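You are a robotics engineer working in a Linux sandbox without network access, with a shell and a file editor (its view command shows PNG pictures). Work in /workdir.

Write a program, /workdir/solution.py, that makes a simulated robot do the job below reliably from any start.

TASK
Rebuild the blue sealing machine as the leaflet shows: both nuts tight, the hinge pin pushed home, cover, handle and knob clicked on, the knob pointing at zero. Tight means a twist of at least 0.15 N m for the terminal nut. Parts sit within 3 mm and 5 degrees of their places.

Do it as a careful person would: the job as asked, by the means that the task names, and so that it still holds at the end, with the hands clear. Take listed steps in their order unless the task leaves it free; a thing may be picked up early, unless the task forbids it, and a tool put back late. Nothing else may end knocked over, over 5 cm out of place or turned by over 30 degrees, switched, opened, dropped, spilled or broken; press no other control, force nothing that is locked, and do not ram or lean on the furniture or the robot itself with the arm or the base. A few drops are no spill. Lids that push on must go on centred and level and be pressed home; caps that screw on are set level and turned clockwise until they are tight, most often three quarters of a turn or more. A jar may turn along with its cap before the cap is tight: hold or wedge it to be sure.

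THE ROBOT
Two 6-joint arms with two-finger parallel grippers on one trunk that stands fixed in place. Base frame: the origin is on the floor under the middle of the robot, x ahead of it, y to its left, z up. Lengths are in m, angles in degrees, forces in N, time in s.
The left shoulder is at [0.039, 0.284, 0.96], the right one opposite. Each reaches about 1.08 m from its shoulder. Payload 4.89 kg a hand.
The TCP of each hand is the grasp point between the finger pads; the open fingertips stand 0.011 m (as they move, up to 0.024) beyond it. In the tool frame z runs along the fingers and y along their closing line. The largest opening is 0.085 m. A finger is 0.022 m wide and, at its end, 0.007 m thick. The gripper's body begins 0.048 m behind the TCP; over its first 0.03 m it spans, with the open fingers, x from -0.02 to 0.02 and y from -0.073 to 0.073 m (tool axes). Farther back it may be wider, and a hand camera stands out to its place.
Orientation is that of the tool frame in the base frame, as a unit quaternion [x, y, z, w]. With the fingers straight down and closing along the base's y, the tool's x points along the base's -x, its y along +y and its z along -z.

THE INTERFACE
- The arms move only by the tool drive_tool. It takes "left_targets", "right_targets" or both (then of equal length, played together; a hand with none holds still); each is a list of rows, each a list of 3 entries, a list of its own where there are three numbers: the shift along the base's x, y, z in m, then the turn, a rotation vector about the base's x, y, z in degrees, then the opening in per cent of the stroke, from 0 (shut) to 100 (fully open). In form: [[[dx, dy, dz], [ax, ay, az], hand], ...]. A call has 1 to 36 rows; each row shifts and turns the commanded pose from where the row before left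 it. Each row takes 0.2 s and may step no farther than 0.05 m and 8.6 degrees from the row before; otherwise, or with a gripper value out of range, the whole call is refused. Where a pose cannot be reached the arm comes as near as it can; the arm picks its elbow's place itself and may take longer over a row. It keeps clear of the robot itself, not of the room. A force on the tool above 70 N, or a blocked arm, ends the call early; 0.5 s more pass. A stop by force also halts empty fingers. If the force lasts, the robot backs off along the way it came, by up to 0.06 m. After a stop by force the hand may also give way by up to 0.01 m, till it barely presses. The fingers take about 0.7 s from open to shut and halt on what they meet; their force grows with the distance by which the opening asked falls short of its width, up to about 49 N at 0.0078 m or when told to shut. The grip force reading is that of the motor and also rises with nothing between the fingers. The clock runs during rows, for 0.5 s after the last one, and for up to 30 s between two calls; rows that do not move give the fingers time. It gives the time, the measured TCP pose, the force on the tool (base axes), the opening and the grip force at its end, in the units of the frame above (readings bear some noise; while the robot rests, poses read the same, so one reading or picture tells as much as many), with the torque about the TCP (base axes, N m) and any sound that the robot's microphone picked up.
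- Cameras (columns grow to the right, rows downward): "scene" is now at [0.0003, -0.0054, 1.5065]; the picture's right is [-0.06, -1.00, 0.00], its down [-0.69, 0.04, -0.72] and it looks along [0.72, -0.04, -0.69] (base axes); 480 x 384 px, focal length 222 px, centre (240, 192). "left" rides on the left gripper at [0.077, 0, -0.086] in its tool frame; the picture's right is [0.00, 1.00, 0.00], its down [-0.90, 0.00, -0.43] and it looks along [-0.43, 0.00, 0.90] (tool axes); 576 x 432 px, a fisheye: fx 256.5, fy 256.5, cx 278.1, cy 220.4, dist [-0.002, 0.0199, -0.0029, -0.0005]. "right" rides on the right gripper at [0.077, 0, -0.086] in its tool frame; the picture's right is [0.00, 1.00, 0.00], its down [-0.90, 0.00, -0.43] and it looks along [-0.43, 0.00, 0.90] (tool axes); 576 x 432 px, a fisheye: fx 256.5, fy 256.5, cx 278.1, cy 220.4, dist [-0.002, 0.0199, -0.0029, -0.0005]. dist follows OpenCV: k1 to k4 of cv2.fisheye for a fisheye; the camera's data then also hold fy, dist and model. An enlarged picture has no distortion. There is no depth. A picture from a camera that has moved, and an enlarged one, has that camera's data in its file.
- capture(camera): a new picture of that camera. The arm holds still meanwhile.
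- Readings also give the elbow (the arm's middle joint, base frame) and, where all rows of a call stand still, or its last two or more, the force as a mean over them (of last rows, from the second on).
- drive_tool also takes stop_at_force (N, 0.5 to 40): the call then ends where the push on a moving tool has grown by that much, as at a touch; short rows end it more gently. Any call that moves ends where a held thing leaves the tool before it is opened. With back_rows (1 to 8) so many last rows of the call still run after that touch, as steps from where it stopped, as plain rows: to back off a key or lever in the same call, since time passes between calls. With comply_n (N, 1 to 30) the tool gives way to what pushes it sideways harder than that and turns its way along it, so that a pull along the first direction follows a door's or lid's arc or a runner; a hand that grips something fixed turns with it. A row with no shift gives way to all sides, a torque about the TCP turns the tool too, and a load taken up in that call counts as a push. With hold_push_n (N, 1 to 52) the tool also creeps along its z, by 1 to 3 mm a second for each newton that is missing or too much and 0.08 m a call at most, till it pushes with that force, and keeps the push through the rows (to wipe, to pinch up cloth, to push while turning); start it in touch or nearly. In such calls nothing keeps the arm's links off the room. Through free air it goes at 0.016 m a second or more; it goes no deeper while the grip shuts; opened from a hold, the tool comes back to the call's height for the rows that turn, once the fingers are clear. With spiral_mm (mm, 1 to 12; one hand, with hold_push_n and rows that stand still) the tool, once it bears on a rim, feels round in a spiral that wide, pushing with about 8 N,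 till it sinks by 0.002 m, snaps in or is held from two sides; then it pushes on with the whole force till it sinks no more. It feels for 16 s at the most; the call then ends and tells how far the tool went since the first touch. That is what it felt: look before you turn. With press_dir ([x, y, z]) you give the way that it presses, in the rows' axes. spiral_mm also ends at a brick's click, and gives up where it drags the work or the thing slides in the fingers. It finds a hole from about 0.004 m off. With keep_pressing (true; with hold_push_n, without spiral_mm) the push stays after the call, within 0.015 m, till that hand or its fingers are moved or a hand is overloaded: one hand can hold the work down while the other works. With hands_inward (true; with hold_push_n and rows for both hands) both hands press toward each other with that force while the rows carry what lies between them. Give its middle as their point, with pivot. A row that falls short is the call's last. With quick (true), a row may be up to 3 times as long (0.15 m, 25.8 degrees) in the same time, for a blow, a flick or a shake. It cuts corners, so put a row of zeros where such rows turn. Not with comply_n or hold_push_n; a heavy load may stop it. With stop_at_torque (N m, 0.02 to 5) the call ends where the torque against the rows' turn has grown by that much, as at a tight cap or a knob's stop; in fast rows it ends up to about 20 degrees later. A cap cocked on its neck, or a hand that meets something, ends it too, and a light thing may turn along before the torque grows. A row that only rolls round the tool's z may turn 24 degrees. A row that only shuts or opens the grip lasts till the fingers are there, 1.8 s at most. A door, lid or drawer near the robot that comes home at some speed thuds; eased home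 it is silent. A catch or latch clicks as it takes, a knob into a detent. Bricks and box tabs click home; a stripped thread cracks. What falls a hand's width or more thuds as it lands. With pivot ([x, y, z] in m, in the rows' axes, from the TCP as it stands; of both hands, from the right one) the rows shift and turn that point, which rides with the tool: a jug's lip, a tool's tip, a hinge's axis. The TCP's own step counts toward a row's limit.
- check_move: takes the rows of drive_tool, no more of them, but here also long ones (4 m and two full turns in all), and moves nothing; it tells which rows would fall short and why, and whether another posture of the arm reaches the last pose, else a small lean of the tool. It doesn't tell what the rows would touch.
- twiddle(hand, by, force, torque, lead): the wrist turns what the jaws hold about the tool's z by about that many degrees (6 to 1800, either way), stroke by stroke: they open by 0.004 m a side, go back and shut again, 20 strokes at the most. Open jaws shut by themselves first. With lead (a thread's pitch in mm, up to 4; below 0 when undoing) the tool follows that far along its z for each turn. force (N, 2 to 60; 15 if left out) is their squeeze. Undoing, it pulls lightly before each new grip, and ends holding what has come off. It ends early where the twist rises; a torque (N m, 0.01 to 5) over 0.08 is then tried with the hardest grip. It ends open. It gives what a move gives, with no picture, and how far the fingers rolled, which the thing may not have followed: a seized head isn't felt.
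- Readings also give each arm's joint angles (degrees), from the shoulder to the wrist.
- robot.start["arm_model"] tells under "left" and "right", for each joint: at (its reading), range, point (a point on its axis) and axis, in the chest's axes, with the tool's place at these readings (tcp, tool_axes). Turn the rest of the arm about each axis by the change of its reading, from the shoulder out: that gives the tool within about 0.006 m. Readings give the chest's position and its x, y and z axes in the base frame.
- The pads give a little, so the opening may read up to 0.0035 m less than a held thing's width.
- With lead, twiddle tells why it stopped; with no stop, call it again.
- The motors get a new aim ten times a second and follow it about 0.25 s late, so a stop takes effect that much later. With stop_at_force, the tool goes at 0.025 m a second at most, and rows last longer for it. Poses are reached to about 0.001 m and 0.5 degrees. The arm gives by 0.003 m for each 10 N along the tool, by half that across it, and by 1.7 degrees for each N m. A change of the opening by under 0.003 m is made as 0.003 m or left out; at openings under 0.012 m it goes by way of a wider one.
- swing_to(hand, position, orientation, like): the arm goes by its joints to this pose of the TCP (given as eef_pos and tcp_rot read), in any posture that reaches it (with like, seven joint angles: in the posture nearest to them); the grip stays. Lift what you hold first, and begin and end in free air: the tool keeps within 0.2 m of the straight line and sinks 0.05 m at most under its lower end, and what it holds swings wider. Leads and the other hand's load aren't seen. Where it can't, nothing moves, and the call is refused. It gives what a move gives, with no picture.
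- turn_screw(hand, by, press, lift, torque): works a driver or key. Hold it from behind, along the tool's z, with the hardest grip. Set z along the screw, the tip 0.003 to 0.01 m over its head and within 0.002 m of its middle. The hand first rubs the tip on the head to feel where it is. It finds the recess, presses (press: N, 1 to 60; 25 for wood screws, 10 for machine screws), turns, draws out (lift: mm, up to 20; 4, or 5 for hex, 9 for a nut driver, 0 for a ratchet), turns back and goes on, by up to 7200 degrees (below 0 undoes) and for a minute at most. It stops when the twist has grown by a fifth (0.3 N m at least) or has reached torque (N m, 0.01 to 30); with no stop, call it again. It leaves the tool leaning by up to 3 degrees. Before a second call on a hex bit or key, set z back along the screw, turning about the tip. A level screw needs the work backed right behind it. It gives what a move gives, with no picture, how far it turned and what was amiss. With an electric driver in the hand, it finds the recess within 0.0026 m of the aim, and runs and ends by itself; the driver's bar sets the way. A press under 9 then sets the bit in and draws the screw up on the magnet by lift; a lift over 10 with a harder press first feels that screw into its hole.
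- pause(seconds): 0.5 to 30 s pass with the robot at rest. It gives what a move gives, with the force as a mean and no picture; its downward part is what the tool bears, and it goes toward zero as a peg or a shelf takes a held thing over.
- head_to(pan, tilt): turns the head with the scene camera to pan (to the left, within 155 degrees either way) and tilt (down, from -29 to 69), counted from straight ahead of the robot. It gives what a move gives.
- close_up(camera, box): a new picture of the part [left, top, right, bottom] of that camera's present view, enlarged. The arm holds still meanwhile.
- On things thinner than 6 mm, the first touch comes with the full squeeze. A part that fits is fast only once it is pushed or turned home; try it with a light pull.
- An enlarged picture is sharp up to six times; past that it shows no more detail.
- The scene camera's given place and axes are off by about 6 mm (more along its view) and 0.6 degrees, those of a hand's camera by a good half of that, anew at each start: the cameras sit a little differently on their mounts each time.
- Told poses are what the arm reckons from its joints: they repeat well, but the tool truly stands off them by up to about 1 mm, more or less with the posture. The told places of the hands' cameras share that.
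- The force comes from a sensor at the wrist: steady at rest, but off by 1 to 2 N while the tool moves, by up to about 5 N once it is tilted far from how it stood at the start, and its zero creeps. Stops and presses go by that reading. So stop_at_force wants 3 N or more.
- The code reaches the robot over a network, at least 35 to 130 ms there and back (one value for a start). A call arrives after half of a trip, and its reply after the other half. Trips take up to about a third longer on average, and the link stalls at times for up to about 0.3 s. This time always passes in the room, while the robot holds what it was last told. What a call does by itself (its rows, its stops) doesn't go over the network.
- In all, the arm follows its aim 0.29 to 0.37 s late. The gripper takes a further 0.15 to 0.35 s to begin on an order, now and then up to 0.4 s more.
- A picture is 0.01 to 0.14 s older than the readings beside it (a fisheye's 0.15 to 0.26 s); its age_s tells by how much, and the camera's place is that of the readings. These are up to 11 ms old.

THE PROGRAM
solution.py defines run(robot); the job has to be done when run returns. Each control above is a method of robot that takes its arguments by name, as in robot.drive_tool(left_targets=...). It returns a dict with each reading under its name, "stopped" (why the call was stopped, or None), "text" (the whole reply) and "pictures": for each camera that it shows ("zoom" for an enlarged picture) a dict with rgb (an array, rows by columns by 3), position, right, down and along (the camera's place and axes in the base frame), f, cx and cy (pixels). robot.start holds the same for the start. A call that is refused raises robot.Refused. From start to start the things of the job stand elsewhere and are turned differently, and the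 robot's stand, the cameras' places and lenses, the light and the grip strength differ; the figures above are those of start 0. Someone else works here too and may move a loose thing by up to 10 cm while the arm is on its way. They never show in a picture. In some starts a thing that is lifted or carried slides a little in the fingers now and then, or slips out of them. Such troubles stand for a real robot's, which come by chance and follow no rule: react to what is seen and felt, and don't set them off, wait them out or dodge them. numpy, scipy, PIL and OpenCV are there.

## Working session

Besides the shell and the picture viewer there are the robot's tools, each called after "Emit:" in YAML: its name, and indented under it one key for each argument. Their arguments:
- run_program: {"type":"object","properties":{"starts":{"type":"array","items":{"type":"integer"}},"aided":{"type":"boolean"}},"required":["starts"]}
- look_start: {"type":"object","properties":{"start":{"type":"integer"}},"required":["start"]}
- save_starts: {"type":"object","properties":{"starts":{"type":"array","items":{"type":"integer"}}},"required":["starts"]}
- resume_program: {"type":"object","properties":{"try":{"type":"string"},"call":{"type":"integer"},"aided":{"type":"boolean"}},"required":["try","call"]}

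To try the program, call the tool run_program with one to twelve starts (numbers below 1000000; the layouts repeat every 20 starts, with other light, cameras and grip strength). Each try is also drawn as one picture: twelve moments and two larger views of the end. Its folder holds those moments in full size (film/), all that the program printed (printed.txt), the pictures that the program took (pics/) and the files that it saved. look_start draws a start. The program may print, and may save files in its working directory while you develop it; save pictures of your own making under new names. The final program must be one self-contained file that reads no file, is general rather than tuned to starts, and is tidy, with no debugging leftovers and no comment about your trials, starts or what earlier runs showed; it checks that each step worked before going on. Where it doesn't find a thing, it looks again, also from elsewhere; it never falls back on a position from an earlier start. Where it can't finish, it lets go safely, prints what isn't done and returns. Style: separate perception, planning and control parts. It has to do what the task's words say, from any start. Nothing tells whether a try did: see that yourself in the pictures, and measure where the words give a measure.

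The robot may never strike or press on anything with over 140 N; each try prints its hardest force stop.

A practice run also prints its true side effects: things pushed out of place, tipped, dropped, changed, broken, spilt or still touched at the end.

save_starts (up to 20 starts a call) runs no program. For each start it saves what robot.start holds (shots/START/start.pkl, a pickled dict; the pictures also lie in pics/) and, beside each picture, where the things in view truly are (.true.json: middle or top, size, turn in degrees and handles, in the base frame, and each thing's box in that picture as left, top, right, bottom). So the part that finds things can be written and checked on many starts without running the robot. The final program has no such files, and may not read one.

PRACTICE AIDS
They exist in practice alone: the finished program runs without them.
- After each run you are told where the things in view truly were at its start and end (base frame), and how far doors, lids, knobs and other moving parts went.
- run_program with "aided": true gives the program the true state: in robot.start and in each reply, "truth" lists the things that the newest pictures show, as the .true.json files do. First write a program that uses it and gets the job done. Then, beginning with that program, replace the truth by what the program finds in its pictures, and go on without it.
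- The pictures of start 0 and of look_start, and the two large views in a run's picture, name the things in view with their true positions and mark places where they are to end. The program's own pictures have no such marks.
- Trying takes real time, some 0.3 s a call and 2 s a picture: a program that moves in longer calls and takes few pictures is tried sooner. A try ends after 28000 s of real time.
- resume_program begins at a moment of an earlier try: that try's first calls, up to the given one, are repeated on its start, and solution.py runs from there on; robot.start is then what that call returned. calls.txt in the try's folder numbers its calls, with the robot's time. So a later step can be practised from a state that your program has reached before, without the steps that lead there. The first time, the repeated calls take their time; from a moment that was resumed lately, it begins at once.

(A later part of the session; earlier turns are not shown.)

```bash
cd /workdir && cat src/g_plan.py
```

```text
# ======================================================================
# Planning: what the arms reach, how a part is held, and the ways between
# ======================================================================

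PARKED = {"left": shift(0.34, 0.38, 1.10) @ FINGERS_DOWN, "right": shift(0.34, -0.38, 1.10) @ FINGERS_DOWN}
LEANS = (0, -10, 10, -20, 20, -30, 30, -40, 40)
SPARE_GAP = 16 * MM
LIFT = 40 * MM
HOVER = 10 * MM


def other(hand):
    return HANDS[1 - HANDS.index(hand)]


class Kinematics:
    """Closed-form postures of one arm, with the elbow up and the wrist as at the start."""

    def __init__(self, start, hand):
        model = start["arm_model"][hand]
        points, axes = np.array(model["point"]) + start["chest position"], np.array(model["axis"])
        to_tcp = np.array(model["tcp"]) + start["chest position"] - points[5]
        self.base, self.side = points[0], -axes[0][2]
        self.upper, self.fore = (np.linalg.norm(np.cross(points[b] - points[a], axes[1])) for a, b in ((1, 3), (3, 4)))
        self.offset = (points[5] - self.base) @ axes[1]
        self.neck, self.hand = abs(to_tcp @ axes[5]), abs(to_tcp @ axes[6])
        self.limits = np.delete(np.array(model["range"]), 2, axis=0)

    def solve(self, tools):
        """The joint angles for tool poses (nan beyond reach), and points along the wrist and the forearm."""
        along = tools[:, :3, 2]
        wrist = tools[:, :3, 3] - self.hand * along - self.base
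        radius = np.maximum(np.hypot(wrist[:, 0], wrist[:, 1]), 0.2)
        pan = np.arctan2(wrist[:, 1], wrist[:, 0]) - np.arcsin(self.offset / radius)
        ahead = np.c_[np.cos(pan), np.sin(pan), 0 * pan]
        across = np.cross(Z, ahead)
        neck = unit(np.cross(along, across))
        end = wrist - self.neck * neck
        out, up = (end * ahead).sum(1), end[:, 2]
        cosine = (out ** 2 + up ** 2 - self.upper ** 2 - self.fore ** 2) / (2 * self.upper * self.fore)
        elbow = np.arccos(np.where(np.abs(cosine) < 1, cosine, np.nan))
        lift = np.arctan2(out, up) - np.arctan2(self.fore * np.sin(elbow), self.upper + self.fore * cosine)
        pitch = lift + elbow + np.pi / 2 - np.arctan2((neck * ahead).sum(1), neck[:, 2])
        swing = np.arccos(-self.side * (along * across).sum(1))
        roll = self.side * np.arctan2(-(tools[:, :3, 1] * neck).sum(1), -(tools[:, :3, 0] * neck).sum(1))
        middle = self.upper * (np.sin(lift)[:, None] * ahead + np.cos(lift)[:, None] * Z)
        bend = end - self.offset * across
        links = np.stack([wrist, end, bend, 0.75 * bend + 0.25 * middle, (bend + middle) / 2], 1) + self.base
        return np.degrees(np.c_[-self.side * pan, lift, elbow, pitch, swing, roll]), np.nan_to_num(links)

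    def strain(self, angles):
        """How poor postures are: stretched or near a joint's end. It is infinite for those not to be taken."""
        room = np.minimum(angles - self.limits[:, 0], self.limits[:, 1] - angles).min(1)
        elbow = angles[:, 2]
        cost = (np.maximum(50 - elbow, 0) / 16) ** 2 + (np.maximum(25 - room, 0) / 15) ** 2
        return np.where((room > 5) & (elbow > 15) & (elbow < 150), cost, np.inf)


def clearance(centres, radii, solids):
    """For each set of spheres, the least gap to the solids, counted up to 5 cm."""
    gaps = np.full(centres.shape[:2], 0.05)
    for solid in solids:
        near = np.linalg.norm(centres - solid.at[:3, 3], axis=-1) < np.linalg.norm(solid.half) + radii + 0.05
        if near.any():
            gaps[near] = np.minimum(gaps[near], solid.distance(centres[near]) - np.broadcast_to(radii, near.shape)[near])
    return gaps.min(1)


def spheres_at(tools, spheres):
    return spheres[:, :3] @ tools[:, :3, :3].transpose(0, 2, 1) + tools[:, None, :3, 3]


def frame_points(solids):
    """Spheres of no size along the edges of the box round the solids."""
    corners = corners_of(solids)
    low, high = corners.min(0), corners.max(0)
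    points = grid(*(np.linspace(a, b, int((b - a) / (15 * MM)) + 2) for a, b in zip(low, high)))
    return np.c_[points, np.zeros(len(points))]


@dataclass
class Hold:
    """A hand on a part, with poses in the part's frame.

    anchor stands upright between the pads. tool is the tool's pose once the part lies against
    both pads, and pick its pose while they close, which may be tilted to gain reach.
    """
    hand: str
    width: float
    anchor: np.ndarray
    tool: np.ndarray
    pick: np.ndarray
    cost: float

    @classmethod
    def of(cls, hand, grip, yaw, place, lean, tilt=0):
        corner, dip = 5.3, np.abs(np.sin(np.radians((lean, tilt)))) * (5.7, grip.width / 2 + 10)
        anchor = spot(*place, grip.floor + corner + dip.sum()) @ turn(Z, yaw)
        fingers = FINGERS_DOWN @ turn(Y, lean) @ shift(z=corner * MM - fingertip(grip.width * MM))
        cost = grip.cost + (lean / 20) ** 2 + abs(tilt) / 3 + np.linalg.norm(np.subtract(place, grip.spots[0])) / 30
        return cls(hand, grip.width * MM, anchor, anchor @ fingers, anchor @ turn(X, tilt) @ fingers, cost)

    def turned(self, yaw):
        by = turn(Z, yaw)
        return replace(self, anchor=by @ self.anchor, tool=by @ self.tool, pick=by @ self.pick)

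    @property
    def open_gap(self):
        return min(self.width + SPARE_GAP, FULL_GAP)


@dataclass
class Transfer:
    """A part taken with a hold from its pose, and brought to a pose on the table or, with none, to its seat."""
    hold: Hold
    source: np.ndarray
    alike: np.ndarray
    stage: np.ndarray = None


class Planner:
    """Chooses holds and ways that the arms can take without meeting anything."""

    def __init__(self, start, world):
        self.world = world
        self.arms = {hand: Kinematics(start, hand) for hand in HANDS}

    def surroundings(self, hand):
        """The solids that no task brings the hand near to."""
        idle = box((-120, 120), (-120, 120), (-330, 20), "black").placed(PARKED[other(hand)])
        return [idle] + ([] if self.world.leaflet is None else placed(LEAFLET + WALL, self.world.leaflet))

    def costs(self, hand, tools, gap, but=None, care=1.0):
        """How poor each tool pose is; infinite where it is beyond reach or the hand would meet something."""
        world, arm = self.world, self.arms[hand]
        angles, links = arm.solve(tools)
        costs = arm.strain(angles)
        good = np.flatnonzero(np.isfinite(costs))
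        spheres = hand_spheres(gap)
        centres, radii, afar = spheres_at(tools[good], spheres), spheres[:, 3], self.surroundings(hand)
        free = ((clearance(centres, radii, world.machine(but)) > 0)
                & (clearance(centres, radii, world.lying(but)) > 4 * MM * care)
                & (clearance(centres, radii, afar) > 12 * MM * care)
                & (clearance(links[good], 0.06, afar) > 20 * MM * care)
                & ((centres[..., 2] - radii).min(1) > world.table))
        costs[good] = np.where(free, costs[good] + self.risk(centres, radii), np.inf)
        return costs

    def risk(self, centres, radii):
        """The cost of coming near things that are not modelled: clutter, and whatever stands in line with the leaflet."""
        face = self.world.leaflet @ LEAFLET[0].at
        behind = np.maximum(((centres - face[:3, 3]) @ face[:3, 1] + radii).max(1), 0)
        low = centres[..., 2] - radii < self.world.table + 55 * MM
        near = np.zeros(low.shape, bool)
        if len(self.world.clutter):
            near[low] = cKDTree(self.world.clutter[:, :2]).query(centres[low][:, :2])[0] < (low * radii)[low] + 6 * MM
        return behind / (60 * MM) + 2.0 * near.any(1)

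    @staticmethod
    def holds(grips, hand, tilts=(0,)):
        return [Hold.of(hand, grip, yaw, place, lean, tilt) for grip in grips for yaw in grip.yaws
                for place in grip.spots for lean in LEANS if abs(lean) <= grip.lean for tilt in tilts]

    def rate(self, part, holds, stations, care, picking=False):
        """For each hold of one hand: its least cost for the part to pass these poses, and the turn that gives it."""
        costs = np.zeros((len(holds), len(part.alike)))
        for width in {hold.width for hold in holds}:
            rows = [row for row, hold in enumerate(holds) if hold.width == width]
            tools = np.array([alike @ (holds[row].pick if picking else holds[row].tool)
                              for row in rows for alike in part.alike])
            worst = np.zeros(len(tools))
            for at, spare in stations:
                live = np.isfinite(worst)
                gap = min(width + spare, FULL_GAP)
                worst[live] = np.maximum(worst[live], self.costs(holds[0].hand, at @ tools[live], gap, part.name, care))
            costs[rows] = worst.reshape(len(rows), -1)
        costs += [0 if alike[2, 2] > 0.999 else 0.05 * apart(pose(), alike)[1] for alike in part.alike]
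        return costs.min(1), costs.argmin(1)

    def on_table(self, part, holds, at, care, picking=True):
        stations = [(moved(at, rise * Z), SPARE_GAP) for rise in (0, LIFT / 2, LIFT)]
        return self.rate(part, holds, stations, care, picking)

    def at_seat(self, part, holds, care):
        stations = [(self.poised(part, 0), SPARE_GAP / 2), (moved(self.world.seat(part), LIFT * Z), SPARE_GAP)]
        stations += [(self.poised(part, back), 0) for back in (part.depth * MM / 2, part.depth * MM + HOVER)]
        return self.rate(part, holds, stations, care)

    def way(self, part):
        return self.world.seat(part)[:3, :3] @ part.way

    def poised(self, part, back):
        """The part's pose on its way in, so far before the way's end."""
        return moved(self.world.seat(part) @ part.poise, -back * self.way(part))

    def transfer(self, part, shunned=()):
        """The best next move for a loose part: to its seat, or to a place on the table from which that can be done."""
        source = self.world.loose[part.name]
        for care, tilts in ((1.0, (0,)), (0.7, (0,) if part.round else (0, -7, 7)), (0.25, (0, -7, 7, -13, 13))):
            options, ratings = [], {}
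            for hand in HANDS:
                holds = self.holds(part.grips, hand, tilts)
                own = np.array([hold.cost + 3 * sum(hold.hand == bad.hand and np.allclose(hold.anchor, bad.anchor)
                                                    for bad in shunned) for hold in holds])
                (taking, first), (fitting, last) = self.on_table(part, holds, source, care), self.at_seat(part, holds, care)
                ratings[hand] = holds, own + taking, first, own + fitting
                best = np.argmin(own + taking + fitting)
                options.append(((own + taking + fitting)[best],
                                Transfer(holds[best], source @ part.alike[first[best]], part.alike[last[best]])))
            in_reach = any(np.isfinite(rating[1]).any() for rating in ratings.values())
            if in_reach and min(cost for cost, _ in options) > 9 and not part.rest:
                options += self.stagings(part, source, ratings, care)
            cost, plan = min(options, key=lambda option: option[0])
            if np.isfinite(cost):
                return plan
        return None

    def stagings(self, part, source, ratings, care):
        """Moves of a part to free places on the table, each with the cost of both legs."""
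        options = []
        yaws = [0] if len(part.alike) > 2 else range(0, 360 // len(part.alike), 30)
        for stage in [pose(place) @ turn(Z, yaw) for place in self.free_places(part) for yaw in yaws]:
            if clearance(spheres_at(stage[None], frame_points(part.solids)), 0.0, self.others(part))[0] < 15 * MM:
                continue
            there = {hand: self.on_table(part, ratings[hand][0], stage, care, picking=False) for hand in HANDS}
            onward = min((there[hand][0] + ratings[hand][3]).min() for hand in HANDS)
            for hand, (holds, taking, first, _) in ratings.items():
                best = np.argmin(taking + there[hand][0])
                plan = Transfer(holds[best], source @ part.alike[first[best]], part.alike[there[hand][1][best]], stage)
                options.append((4 + taking[best] + there[hand][0][best] + onward, plan))
        return options

    def others(self, part):
        return self.world.standing() + self.world.lying(but=part.name)

    def free_places(self, part, count=4):
        """Bare places that are on the table for certain, as they lie between things that were found on it."""
        world = self.world
        rim = cv2.convexHull(np.array(world.trodden)[:, :2].astype(np.float32))
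        points = cells_round(world.body[:3, 3], 0.45, 15 * MM).reshape(-1, 3)
        points = points[[cv2.pointPolygonTest(rim, (float(x), float(y)), False) > 0 for x, y, _ in points]]
        room = clearance(points[:, None] + 8 * MM * Z, 0.0, self.others(part))
        if len(world.clutter):
            room = np.minimum(room, cKDTree(world.clutter[:, :2]).query(points[:, :2])[0])
        stretch = np.max([np.linalg.norm(points - arm.base, axis=1) for arm in self.arms.values()], axis=0)
        places = []
        for point in points[np.argsort(stretch - 8 * room)]:
            if len(places) < count and all(np.linalg.norm(point - place) > 50 * MM for place in places):
                places.append(point)
        return places

    def stroke(self, part):
        """The hold for turning a round part on its seat, and the widest clockwise turn that it can make; or None."""
        seat, step, options = self.world.seat(part), ALL_ROUND[1], []
        for hold in (hold for hand in HANDS for hold in self.holds([replace(part.grips[0], yaws=(0,))], hand)):
            tools = np.array([seat @ turn(Z, -yaw) @ hold.tool for yaw in ALL_ROUND])
            costs = np.maximum(self.costs(hold.hand, tools, hold.width + SPARE_GAP / 2, part.name),
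                               self.costs(hold.hand, moved(tools, LIFT * Z), hold.open_gap, part.name))
            rolls = self.arms[hold.hand].solve(tools)[0][:, 5]
            for first, count in itertools.product(range(len(tools)), range(3, 9)):
                run = (first + np.arange(count + 1)) % len(tools)
                if np.abs(np.diff(rolls[run])).max() < 90:
                    options.append((hold.cost + costs[run].max() + 16 / count, first, count, hold))
        cost, first, count, hold = min(options, key=lambda option: option[0], default=(np.inf, 0, 0, None))
        return (hold.turned(-first * step), count * step) if cost < np.inf else None

    def hold_on_seat(self, part, grip):
        """The best hold of a given kind on a part that is in the machine, or None."""
        seat, options = self.world.seat(part), []
        for hand in HANDS:
            holds = self.holds([grip], hand)
            tools = np.array([seat @ hold.tool for hold in holds])
            costs = np.max([self.costs(hand, moved(tools, rise * Z), holds[0].open_gap, part.name)
                            for rise in (0, LIFT)], axis=0)
            options += [(cost + hold.cost, hold) for cost, hold in zip(costs, holds) if cost < np.inf]
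        return min(options, key=lambda option: option[0], default=(0, None))[1]

    def overlook(self, point, heights):
        """A hand and a pose from which its camera looks down on a point, or None."""
        choices = grid(heights, range(0, 360, 30), (0, -15, 15, 30))
        tools = np.array([pose(point + height * Z) @ turn(Z, yaw) @ FINGERS_DOWN @ turn(Y, lean) @ shift(x=-0.05)
                          for height, yaw, lean in choices])
        costs = np.array([self.costs(hand, tools, FULL_GAP, care=2.0) + (choices[:, 2] / 20) ** 2 for hand in HANDS])
        hand, tool = np.unravel_index(costs.argmin(), costs.shape)
        return (HANDS[hand], tools[tool]) if np.isfinite(costs.min()) else None

    def raised(self, hand, at, height):
        """A pose lifted to a height, and drawn toward the shoulder as far as the arm needs."""
        arm, top = self.arms[hand], moved(at, max(height - at[2, 3], 0) * Z)
        tools = np.array([moved(top, back * unit((arm.base - at[:3, 3]) * (X + Y))) for back in np.arange(0, 0.12, 0.01)])
        return tools[np.argmax(arm.solve(tools)[0][:, 2] > 14)]

    def lift_off(self, hand, start, gap, load, but):
        """Poses that take a load off the table, slanting away from the table's edges as far as there is room."""
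        world, arm = self.world, self.arms[hand]
        back = world.leaflet[:3, 1]
        inward = back * np.clip((world.body - start)[:3, 3] @ back / 3, -LIFT, LIFT)
        spheres = np.concatenate([hand_spheres(gap), frame_points(load)])
        solids = self.surroundings(hand) + world.machine(but) + world.lying(but)
        for share in (1, 0.7, 0.4):
            tools = np.array([moved(start, rise * LIFT * Z + share * drift * inward)
                              for rise, drift in ((0, 0), (0.25, 0), (0.5, 0.5), (0.75, 0.8), (1, 1))])
            gaps = clearance(spheres_at(tools, spheres), spheres[:, 3], solids)
            if gaps[2:].min() > 8 * MM and np.isfinite(arm.strain(arm.solve(tools)[0])).all():
                return list(tools[1:])
        return straight(start, self.raised(hand, start, start[2, 3] + LIFT))

    def route(self, hand, start, goal, gap, load=(), but=None):
        """Poses from start to goal: up, across and down again, as low as there is room. load is what the tool holds."""
        world, arm, bare = self.world, self.arms[hand], hand_spheres(gap)
        spheres = np.concatenate([bare] + ([frame_points(load)] if load else []))
        solids = self.surroundings(hand) + ([] if world.body is None else world.machine(but) + world.lying(but))
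        floor = 0.0 if world.body is None else world.table
        for margin, height, inward, extra in itertools.product(
                (15 * MM, 5 * MM), np.arange(0.05, 0.4, 0.025), (0, 0.1, 0.2), (0, -360, 360)):
            first, last = (self.raised(hand, at, floor + height) for at in (start, goal))
            across = swung(first, last, inward, extra)
            if across is None:
                continue
            tools = np.array([start] + straight(start, first) + across + straight(last, goal))
            angles, links = arm.solve(tools)
            room = np.minimum(angles - arm.limits[:, 0], arm.limits[:, 1] - angles)[1:]
            if not (room.min() > 1 and angles[1:, 2].min() > 6 and np.abs(np.diff(angles[1:], axis=0)).max() < 40):
                continue
            centres = spheres_at(np.array([first] + across), spheres)
            if (min(clearance(centres, spheres[:, 3], solids).min(), clearance(links, 0.06, solids).min()) < margin
                    or (centres[..., 2] - spheres[:, 3]).min() < floor + 2 * margin):
                continue
            gaps = clearance(spheres_at(tools, bare), bare[:, 3], solids)
            if gaps.min() > min(gaps[0], gaps[-1], 5 * MM) - MM:
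                return straight(start, first, 30 * MM) + [first] + across[2::3] + [last] + straight(last, goal, 30 * MM)
        return None


def straight(start, goal, stride=12 * MM):
    """The poses along a straight move, without its start."""
    distance, angle = apart(start, goal)
    count = int(max(distance / stride, angle / 8)) + 1
    return [between(start, goal, (k + 1) / count) for k in range(count)]


def swung(start, goal, inward, extra):
    """Fine poses from start to goal, bowed toward the robot by inward, with extra degrees of turn; None if too long."""
    tilts, yaws = [], []
    for at in (start, goal):
        axis = np.cross(-Z, at[:3, 2])
        tilts.append(unit(axis) * np.arctan2(np.linalg.norm(axis), -at[2, 2]))
        yaws.append(heading(nudge(np.r_[0, 0, 0, -tilts[-1]]) @ at @ FINGERS_DOWN))
    spin, line = wrap(yaws[1] - yaws[0]) + extra, goal[:3, 3] - start[:3, 3]
    if abs(spin) > 360:
        return None
    bow = -inward * unit((start[:3, 3] + line / 2) * (X + Y))
    turning = abs(spin) + np.degrees(np.linalg.norm(tilts[1] - tilts[0]))
    count = 3 * (int(max((np.linalg.norm(line) + 4 * inward) / (40 * MM), turning / 8)) + 1)
    return [nudge(np.r_[start[:3, 3] + share * line + 4 * share * (1 - share) * bow, tilts[0] + share * (tilts[1] - tilts[0])])
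            @ turn(Z, yaws[0] + share * spin) @ FINGERS_DOWN for share in np.arange(1, count + 1) / count]
```

```bash
cd /workdir && cat src/c_models.py src/f_eyes.py
```

```text
# ======================================================================
# Models of the machine, its parts, their rests and the gripper (in mm)
# The body's x runs toward the hinge, its y from the dial to the back.
# ======================================================================

DECK, LINE, MIDDLE = 49.15, 16.1, -27.0
STUDS = (-110.0, 56.0)
SHAFT = (-30.0, -30.9)
HINGE = (109.9, 92.5)
CHEEK = 19.6
PEGS = (-104.6, -68.6)
SIDES = (-1, 1)


def span(centre, near, far, side=1):
    return centre + side * near, centre + side * far


def spot(x, y, z):
    return shift(x * MM, y * MM, z * MM)


BODY = [
    box((-134.4, 134.4), (-54.5, 54.5), (3.5, DECK), "blue", 3.0, 0.3),
    *(box(span(MIDDLE, -63.5, 63.5), span(LINE, 8.46, 10.55, s), (DECK, DECK + 4), "steel") for s in SIDES),
    *(box(span(MIDDLE, 61.4, 63.5, s), span(LINE, -8.46, 8.46), (DECK, DECK + 4), "steel") for s in SIDES),
    *(post(x, LINE, (DECK, DECK + 12.1), 16.0, "white") for x in STUDS),
    *(post(x, LINE, (DECK, DECK + 29.3), 4.9, "brass", 1.2) for x in STUDS),
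    post(*SHAFT, (DECK - 2, DECK + 8.8), 5.8, "steel"),
    *(box((97.0, 128.8), span(LINE, 13.56, CHEEK, s), (DECK - 2, 103.0), "blue", 0.5) for s in SIDES),
    box((97.0, 127.8), span(LINE, -13.56, 13.56), (DECK - 2, 82.6), "blue", 0.5),
    box((124.0, 127.8), span(LINE, -13.56, 13.56), (80.0, 92.4), "blue", 0.5, 0.0),
    *(rod(HINGE[0], span(LINE, CHEEK - 0.05, CHEEK + 0.05, s), HINGE[1], 6.8, "hole") for s in SIDES),
]

KNOB = [
    post(0, 0, (0.3, 8.6), 24.0, "white", 0.8),
    post(0, 0, (6.0, 16.1), 23.3, "white", 1.2),
    box((-1.27, 1.27), (-10.9, -0.9), (16.1, 16.3), "black"),
]

BAR = [box((-59.9, 59.9), (-7, 7), (0, 11.9), "cream", 0.5)]

STRIP = [
    box((-74, 74), (-2.5, 2.5), (0.3, 1.1), "steel"),
    *(box(span(0, 74, 92, s), (-7.9, 7.9), (0.2, 3.85), "brass", 0.3) for s in SIDES),
    *(post(83 * s, 0, (3.85, 3.9), 6.5, "hole") for s in SIDES),
]

NUT = [
    post(0, 0, (4.1, 12.3), 23.3, "black", 0.5),
    post(0, 0, (0, 4.1), 14.0, "black", 0.3, 0.0),
    post(0, 0, (12.3, 12.35), 5.8, "hole", 0, 0.5),
]

COVER = [
    box((-57.9, 57.9), (-13.4, 13.4), (14.3, 15.9), "tan", 0.3),
    *(box((-57.9, 57.9), span(0, 11.2, 13.4, s), (0, 14.3), "tan", 0.3) for s in SIDES),
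]

ARM = [
    box((-121.5, 100.7), (-12.83, 12.83), (18.4, 35.9), "blue", 1.5),
    box((100.7, 120.0), (-12.95, 12.95), (18.4, 35.9), "blue", 0.3),
    box((-81.4, 35.4), (-10.9, 10.9), (6.5, 18.4), "steel", 0.3),
    box((-81.4, 35.4), (-10.8, 10.8), (0.2, 6.5), "red", 0.3),
    *(post(x, 0, (33, 41.0), 6.9, "steel") for x in PEGS),
    *(rod(110, span(0, 12.9, 13.0, s), 27.35, 6.7, "hole") for s in SIDES),
]

PIN = [
    rod(0, (-32.0, -13.7), 0, 16.0, "red", 1.5),
    rod(0, (-16.0, 27.5), 0, 6.0, "steel"),
    rod(0, (27.5, 32.0), 0, 2.5, "steel", 1.0, 0.0),
]

HANDLE = [
    box((-33.7, 33.7), (-17.6, 17.6), (5.8, 15.0), "black", 2.5),
    box((-33.9, 33.9), (-17.95, 17.95), (0, 5.8), "black", 0.5),
]

STRIP_REST = [
    box((-75, 75), (-20, 20), (0, 4.2), "tan", 0.3),
    *(box(span(0, 45, 55, s), (-20, 20), (4.2, 15.6), "tan", 0.3) for s in SIDES),
]

PIN_REST = [
    box((-20, 20), (-37.5, 37.5), (0, 5.3), "tan", 0.3),
    *(box(span(0, 3, 12, s), span(y, -4, 4), (5.3, 26.6), "tan", 0.3) for s in SIDES for y in (-6, 22)),
]

# The leaflet stands like a tent. Its frame lies under the middle of its front edge, with y to the back.
LEAFLET = [
    box((-210, 210), (0, 3), (0, 306), "white").placed(turn(X, -30)),
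    box((-210, 210), (-3, 0), (0, 268), "white", 0, 0.0).placed(spot(0, 190, 0) @ turn(X, 8)),
]
WALL = [box((-2000, 2000), (205, 600), (-500, 2000), "white")]

FULL_GAP = 0.0853
FINGERS_DOWN = turn(Y, 180)


def fingertip(gap):
    """How far the fingertips stand beyond the TCP; their links swing on an arc."""
    return np.sqrt(0.0575 ** 2 - (0.037 - (FULL_GAP - gap) / 2) ** 2) - 0.0327


def finger_pads(gap):
    """The two pads with their round corners, in the tool's frame."""
    inner, tip, solids = gap / 2 / MM, fingertip(gap) / MM, []
    for s in SIDES:
        for near, far, paint in ((0, 1.5, "black"), (1.5, 6.6, "grey")):
            y = sorted(span(0, inner + near, inner + far, s))
            solids += [box((-11, 11), y, (tip - 37.2, tip - 5.3), paint),
                       box((-5.7, 5.7), y, (tip - 6.3, tip), paint),
                       *(rod(5.7 * t, y, tip - 5.3, 10.6, paint) for t in SIDES)]
    return solids


def finger_links(gap):
    """Rough bounds of what carries the pads, in the tool's frame."""
    inner, tip = gap / 2 / MM, fingertip(gap) / MM
    solids = [box((-24, 28), (-75, 75), (-130, -66), "black"), box((-24, 28), (-36, 36), (-70, -57), "black")]
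    for s in SIDES:
        solids += [box((-8.5, 8.5), span(0, inner + 6.6, inner + 15, s), (tip - 45, tip - 9), "black"),
                   box((-13, 13), span(0, inner + 2.2, inner + 34, s), (tip - 60, tip - 39), "black"),
                   box((-20, 20), span(0, min(inner, 4 + inner / 2) + 2, inner + 42, s), (-80, tip - 57), "black")]
    return solids


def gripper_blinds(gap):
    """What the gripper hides from a camera, with a little to spare."""
    inner, tip = gap / 2 / MM, fingertip(gap) / MM
    pads = [box((-11.6, 11.6), span(0, inner + 0.2, inner + 7.6, s), (tip - 38, tip + 0.3), "black") for s in SIDES]
    return pads + finger_links(gap)


def hand_spheres(gap):
    """Spheres (x, y, z, radius) round the hand and its camera, in the tool's frame."""
    inner, tip = gap / 2 / MM, fingertip(gap) / MM
    spheres = [(0, 0, -66, 22), (0, 0, -110, 50), (0, 0, -150, 52), (0, 0, -195, 58),
               (82, 0, -92, 30), (52, 0, -110, 28), (-44, 0, -102, 28)]
    for s in SIDES:
        spheres += [(x, s * (inner + 3.3), tip - 3.3, 3.3) for x in (-6.7, 0, 6.7)]
        spheres += [(x, s * (inner + 3.3), tip - z, 3.3) for x in (-7.7, 0, 7.7) for z in (8, 14, 21, 28, 35)]
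        spheres += [(x, s * (inner + 9), tip - z, 6) for x in (-3, 3) for z in (17, 27, 37)]
        spheres += [(0, s * (inner + 16), tip - 50, 14), (0, s * 27, -66, 22), (0, s * 53, -68, 22)]
    return np.array(spheres) * MM


@dataclass
class Grip:
    """One way to take a part: its width there, the lowest height of the fingertips, and where the pads may lie (mm)."""
    width: float
    floor: float
    yaws: tuple = (0,)
    spots: tuple = ((0, 0),)
    lean: float = 40
    cost: float = 0.0


@dataclass
class Part:
    """A part and how it goes into the machine. Lengths are in mm.

    Its seat is given on the body, or on the part that carries it. alike lists the turns that
    leave it the same, and probes are its mating features. It goes in along way for depth, to
    its seat changed by poise, and may stop short of that by slack.
    """
    name: str
    solids: list
    seat: np.ndarray
    alike: list
    grips: list
    probes: tuple
    depth: float
    slack: float = 2.8
    clicks: bool = False
    round: bool = False
    way: tuple = (0, 0, -1)
    poise: np.ndarray = field(default_factory=pose)
    rest: list = field(default_factory=list)
    raised: float = 0.0
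    carrier: str = None


def along_x(*places):
    return tuple((x, 0) for x in places)


ALL_ROUND = tuple(range(0, 360, 15))
ONE_WAY = [pose()]
EITHER_END = [pose(), turn(Z, 180)]
PITCH, FREE_TURNS = 0.8, 5.0

PARTS = {part.name: part for part in (
    Part("knob", KNOB, spot(*SHAFT, DECK), ONE_WAY, [Grip(24, 3, ALL_ROUND)], ((0, 0, 5),), 9,
         clicks=True, round=True),
    Part("bar", BAR, spot(MIDDLE, LINE, DECK), EITHER_END, [Grip(14, 5, spots=along_x(0, -20, 20))],
         ((55, 0, 0), (-55, 0, 0)), 4, 2.0),
    Part("strip", STRIP, spot(MIDDLE, LINE, DECK + 12), EITHER_END,
         [Grip(5, -2.5, spots=along_x(0, -14, 14, -27, 27), lean=30)], ((83, 0, 0), (-83, 0, 0)), 14.8, 3.3,
         poise=spot(0, 0, 2.7), rest=STRIP_REST, raised=15.9),
    *(Part(name, NUT, spot(x, LINE, DECK + 16), [turn(Z, a) for a in ALL_ROUND], [Grip(23.3, 2.5)], ((0, 0, 3),),
           9.5, 3.0, round=True, poise=spot(0, 0, PITCH * FREE_TURNS))
      for name, x in zip(("first nut", "second nut"), STUDS)),
    Part("cover", COVER, spot(MIDDLE, LINE, DECK + 0.1), EITHER_END, [Grip(26.8, 4, spots=along_x(0, -15, 15))],
         ((55, 0, 0), (-55, 0, 0)), 13.5, clicks=True),
    Part("arm", ARM, spot(HINGE[0] - 110, LINE, HINGE[1] - 27.35), ONE_WAY,
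         [Grip(25.7, 19, (180,), along_x(15, 0, 30, -15)), Grip(25.7, 19, (0,), along_x(15, 0, 30, -15), cost=1.5)],
         ((112, 0, 27),), 23.5, 8.0, way=(1, 0, 0), poise=spot(110, 0, 31) @ turn(Y, 5) @ spot(-110, 0, -27)),
    Part("pin", PIN, spot(HINGE[0], LINE - CHEEK + 13.7, HINGE[1]), [turn(Y, a) for a in (0, -10, 10, -20, 20)],
         [Grip(16, -7.5, (90,), ((0, -26.5), (0, -30))), Grip(16, -7.5, (270,), ((0, -26.5), (0, -30)), cost=1.0)],
         ((0, 30, 0), (0, -20, 0)), 45.7, way=(0, 1, 0), rest=PIN_REST, raised=25.2),
    Part("handle", HANDLE, spot(np.mean(PEGS), 0, 35.9), EITHER_END,
         [Grip(35.9, 3, spots=along_x(0, -10, 10)), Grip(67.8, 3, (90,), cost=2.0)], ((18, 0, 0), (-18, 0, 0)),
         5.3, clicks=True, carrier="arm"),
)}


# ======================================================================
# Perception: the cameras
# ======================================================================

class Eyes:
    """Takes pictures, and knows how the cameras truly sit on their mounts."""

    def __init__(self, rig):
        self.rig = rig
        self.lenses = {name: View(picture) for name, picture in rig.reading["pictures"].items()}
        self.corrections = {name: pose() for name in self.lenses}
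        self.mounts = {hand: inverse(rig.tool(hand)) @ self.lenses[hand].told for hand in HANDS}

    def pixels(self, name, points):
        """Where points lie in a camera's present view."""
        lens = self.lenses[name]
        told = self.rig.tool(name) @ self.mounts[name] if name in HANDS else lens.told
        return project(told @ self.corrections[name], lens.focal, lens.centre, lens.lens, points)

    def view(self, name, picture):
        blinds = placed(gripper_blinds(self.rig.gap(name)), self.rig.tool(name)) if name in HANDS else []
        return View(picture, self.corrections[name], blinds)

    def wide(self, name):
        """A whole picture of a camera."""
        picture = self.rig.call("capture", camera=name)["pictures"][name]
        self.lenses[name] = View(picture)
        return self.view(name, picture)

    def enlarged(self, name, low, high):
        """An enlarged picture of the view between two pixels, as far as the view goes."""
        size = self.lenses[name].size
        low, high = np.clip(low, 0, size), np.clip(high, 0, size)
        half = np.maximum((high - low) / 2, size[1] / 12)
        middle = np.clip((low + high) / 2, half, size - half)
        corners = [int(round(value)) for value in np.r_[middle - half, middle + half]]
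        return self.view(name, self.rig.call("close_up", camera=name, box=corners)["pictures"]["zoom"])

    def close(self, name, points):
        """An enlarged picture that takes in the points."""
        pixels = self.pixels(name, points)
        return self.enlarged(name, pixels.min(0), pixels.max(0))

    def tiles(self, centre, radius):
        """Enlarged pictures from the head that cover the table round a point."""
        pixels = self.pixels("scene", [centre + apply(turn(Z, yaw), radius * X) for yaw in ALL_ROUND])
        low, high = (np.clip(corner, 0, self.lenses["scene"].size) for corner in (pixels.min(0), pixels.max(0)))
        step = (high - low) / (3, 2)
        return [self.enlarged("scene", low + step * (tile - 0.04), low + step * (tile + 1.04))
                for tile in grid(range(3), range(2))]

    def finger_sight(self, hand):
        """A picture of a hand's own pads, and their gap."""
        gap = self.rig.gap(hand)
        return self.close(hand, apply(self.rig.tool(hand), corners_of(finger_pads(gap), 12 * MM))), gap

    def calibrate(self, hand, shots):
        """Find from pictures of the pads where the hand's camera sits. Tells whether that worked."""
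        tool = self.rig.tool(hand)

        def sights(at):
            return [(view.behind(placed(finger_links(gap), at)), finger_pads(gap)) for view, gap in shots]

        rough = locate(sights(tool), tool, spread(5, 0.6), (11, 11, 11), grain=1.2, keep=5)
        fit = fit_shape(sights(rough.at), rough.at, spread(5, 0.6), (0.8, 0.4, 0.3), tool)
        if fit.support > 0.72:
            self.correct(hand, shots[-1][0], fit.at, tool)
        return fit.support > 0.72

    def correct(self, name, view, seen, known):
        """Move a camera on its mount, so that a thing which it saw at one pose lies at the known one."""
        self.corrections[name] = inverse(view.told) @ known @ inverse(seen) @ view.camera


# ======================================================================
# Perception: close measurements with a hand's camera
# ======================================================================

TRUSTED, SURE, CLEARLY = 0.5, 0.65, 0.08


def sights_of(views, solids, others=()):
    return [(view.behind(view.blinds + list(others)), solids) for view in views]


class Gauge:
    """Measures things that are roughly known already, and keeps the world up to date."""

    def __init__(self, eyes, world):
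        self.eyes, self.world = eyes, world

    def views(self, hand, points=(), radius=25 * MM):
        """The whole picture of a hand that has come to rest, and an enlarged one round each point."""
        self.eyes.rig.rest()
        cube = grid(*[(-radius, radius)] * 3)
        return [self.eyes.wide(hand)] + [self.eyes.close(hand, point + cube) for point in points]

    def loose(self, views, part):
        """Measure a loose part. Tells whether it lay about where it was thought to."""
        world, lowered = self.world, spot(0, 0, -part.raised)
        at, others = world.loose[part.name], world.standing() + world.lying(but=part.name)
        rest = placed(part.rest, lowered) if world.on_rest(part) else []
        fit = locate(sights_of(views, part.solids + rest, others), at, spread((8, 8, 2), (0.2, 0.2, 6)),
                     (10, 10, 0), (0, 0, 0 if part.round else 4), grain=1.5)
        if rest and fit.support > TRUSTED:
            world.rests[part.name] = fit.at @ lowered
            fit = locate(sights_of(views, part.solids + placed(rest, pose(), 0.0), others), fit.at,
                         spread((2, 2, 0.5), (0.2, 0.2, 1)), (0, 0, 0), grain=1.5)
        if fit.support < TRUSTED:
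            return False
        world.loose[part.name] = self.by_mark(views[-1], fit.at) if part.solids is KNOB else fit.at
        return True

    @staticmethod
    def by_mark(view, knob):
        """The knob's pose, turned to where its mark is seen."""
        turns = [turn(Z, yaw) for yaw in range(0, 360, 2)]
        marks = np.array([apply(knob @ by, grid([0], (-4, -6, -8, -9.5), [16.3]) * MM) for by in turns])
        shade = sample(view.tones(0.8), view.project(marks))[..., 0].mean(1)
        return knob @ turns[sum(np.roll(shade, k) for k in range(-4, 5)).argmin()]

    def held(self, views, part, hold, guess):
        """The pose of a part between the pads, where it may have slid or swung; None if it is not seen."""
        sights, best = sights_of(views, placed(part.solids, inverse(hold.anchor))), None
        for slide, swing in ((1, 1), (4, 3), (12, 12)):
            belief = spread((0.4 + 0.6 * slide, 0.3, 0.4 + 0.5 * slide), (0.2, swing, 2 if part.round else 0.4))
            fit = locate(sights, guess @ hold.anchor, belief, (slide, 0, slide), (0, swing, 0))
            if best is None or fit.support > best.support + CLEARLY:
                best = fit
            if slide > 1 and best.support > SURE:
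                break
        return best.at @ inverse(hold.anchor) if best.support > TRUSTED else None

    def machine(self, views, others=(), but=None):
        """Measure the body as this hand sees it. Tells whether it stood about where it was thought to."""
        sights = sights_of(views, self.world.assembly(but), others)
        for reach, twist, grain in ((4, 0, 1.0), (15, 3, 2.0)):
            belief = spread((reach, reach, 2.5), (0.15, 0.15, 0.3 + twist))
            fit = locate(sights, level(self.world.body), belief, (reach, reach, 2), (0, 0, twist), grain)
            if fit.support > TRUSTED:
                self.world.body = fit.at
                return True
        return False

    def fitted(self, views, part, expected, others=(), play=(2, 2, 5), twist=(0, 3, 1.5)):
        """The pose of a part in the machine, within some play (mm, degrees) of what is expected; or None."""
        sights = sights_of(views, part.solids, self.world.machine(but=part.name) + list(others))
        flat, free = (locate(sights, expected, spread(np.maximum(shifts, 0.5), np.maximum(turns, 0.2)), shifts, turns)
                      for shifts, turns in ((np.multiply(play, X + Y), np.multiply(twist, Z)), (play, twist)))
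        fit = free if free.support > flat.support + CLEARLY else flat
        return fit.at if fit.support > TRUSTED else None
```

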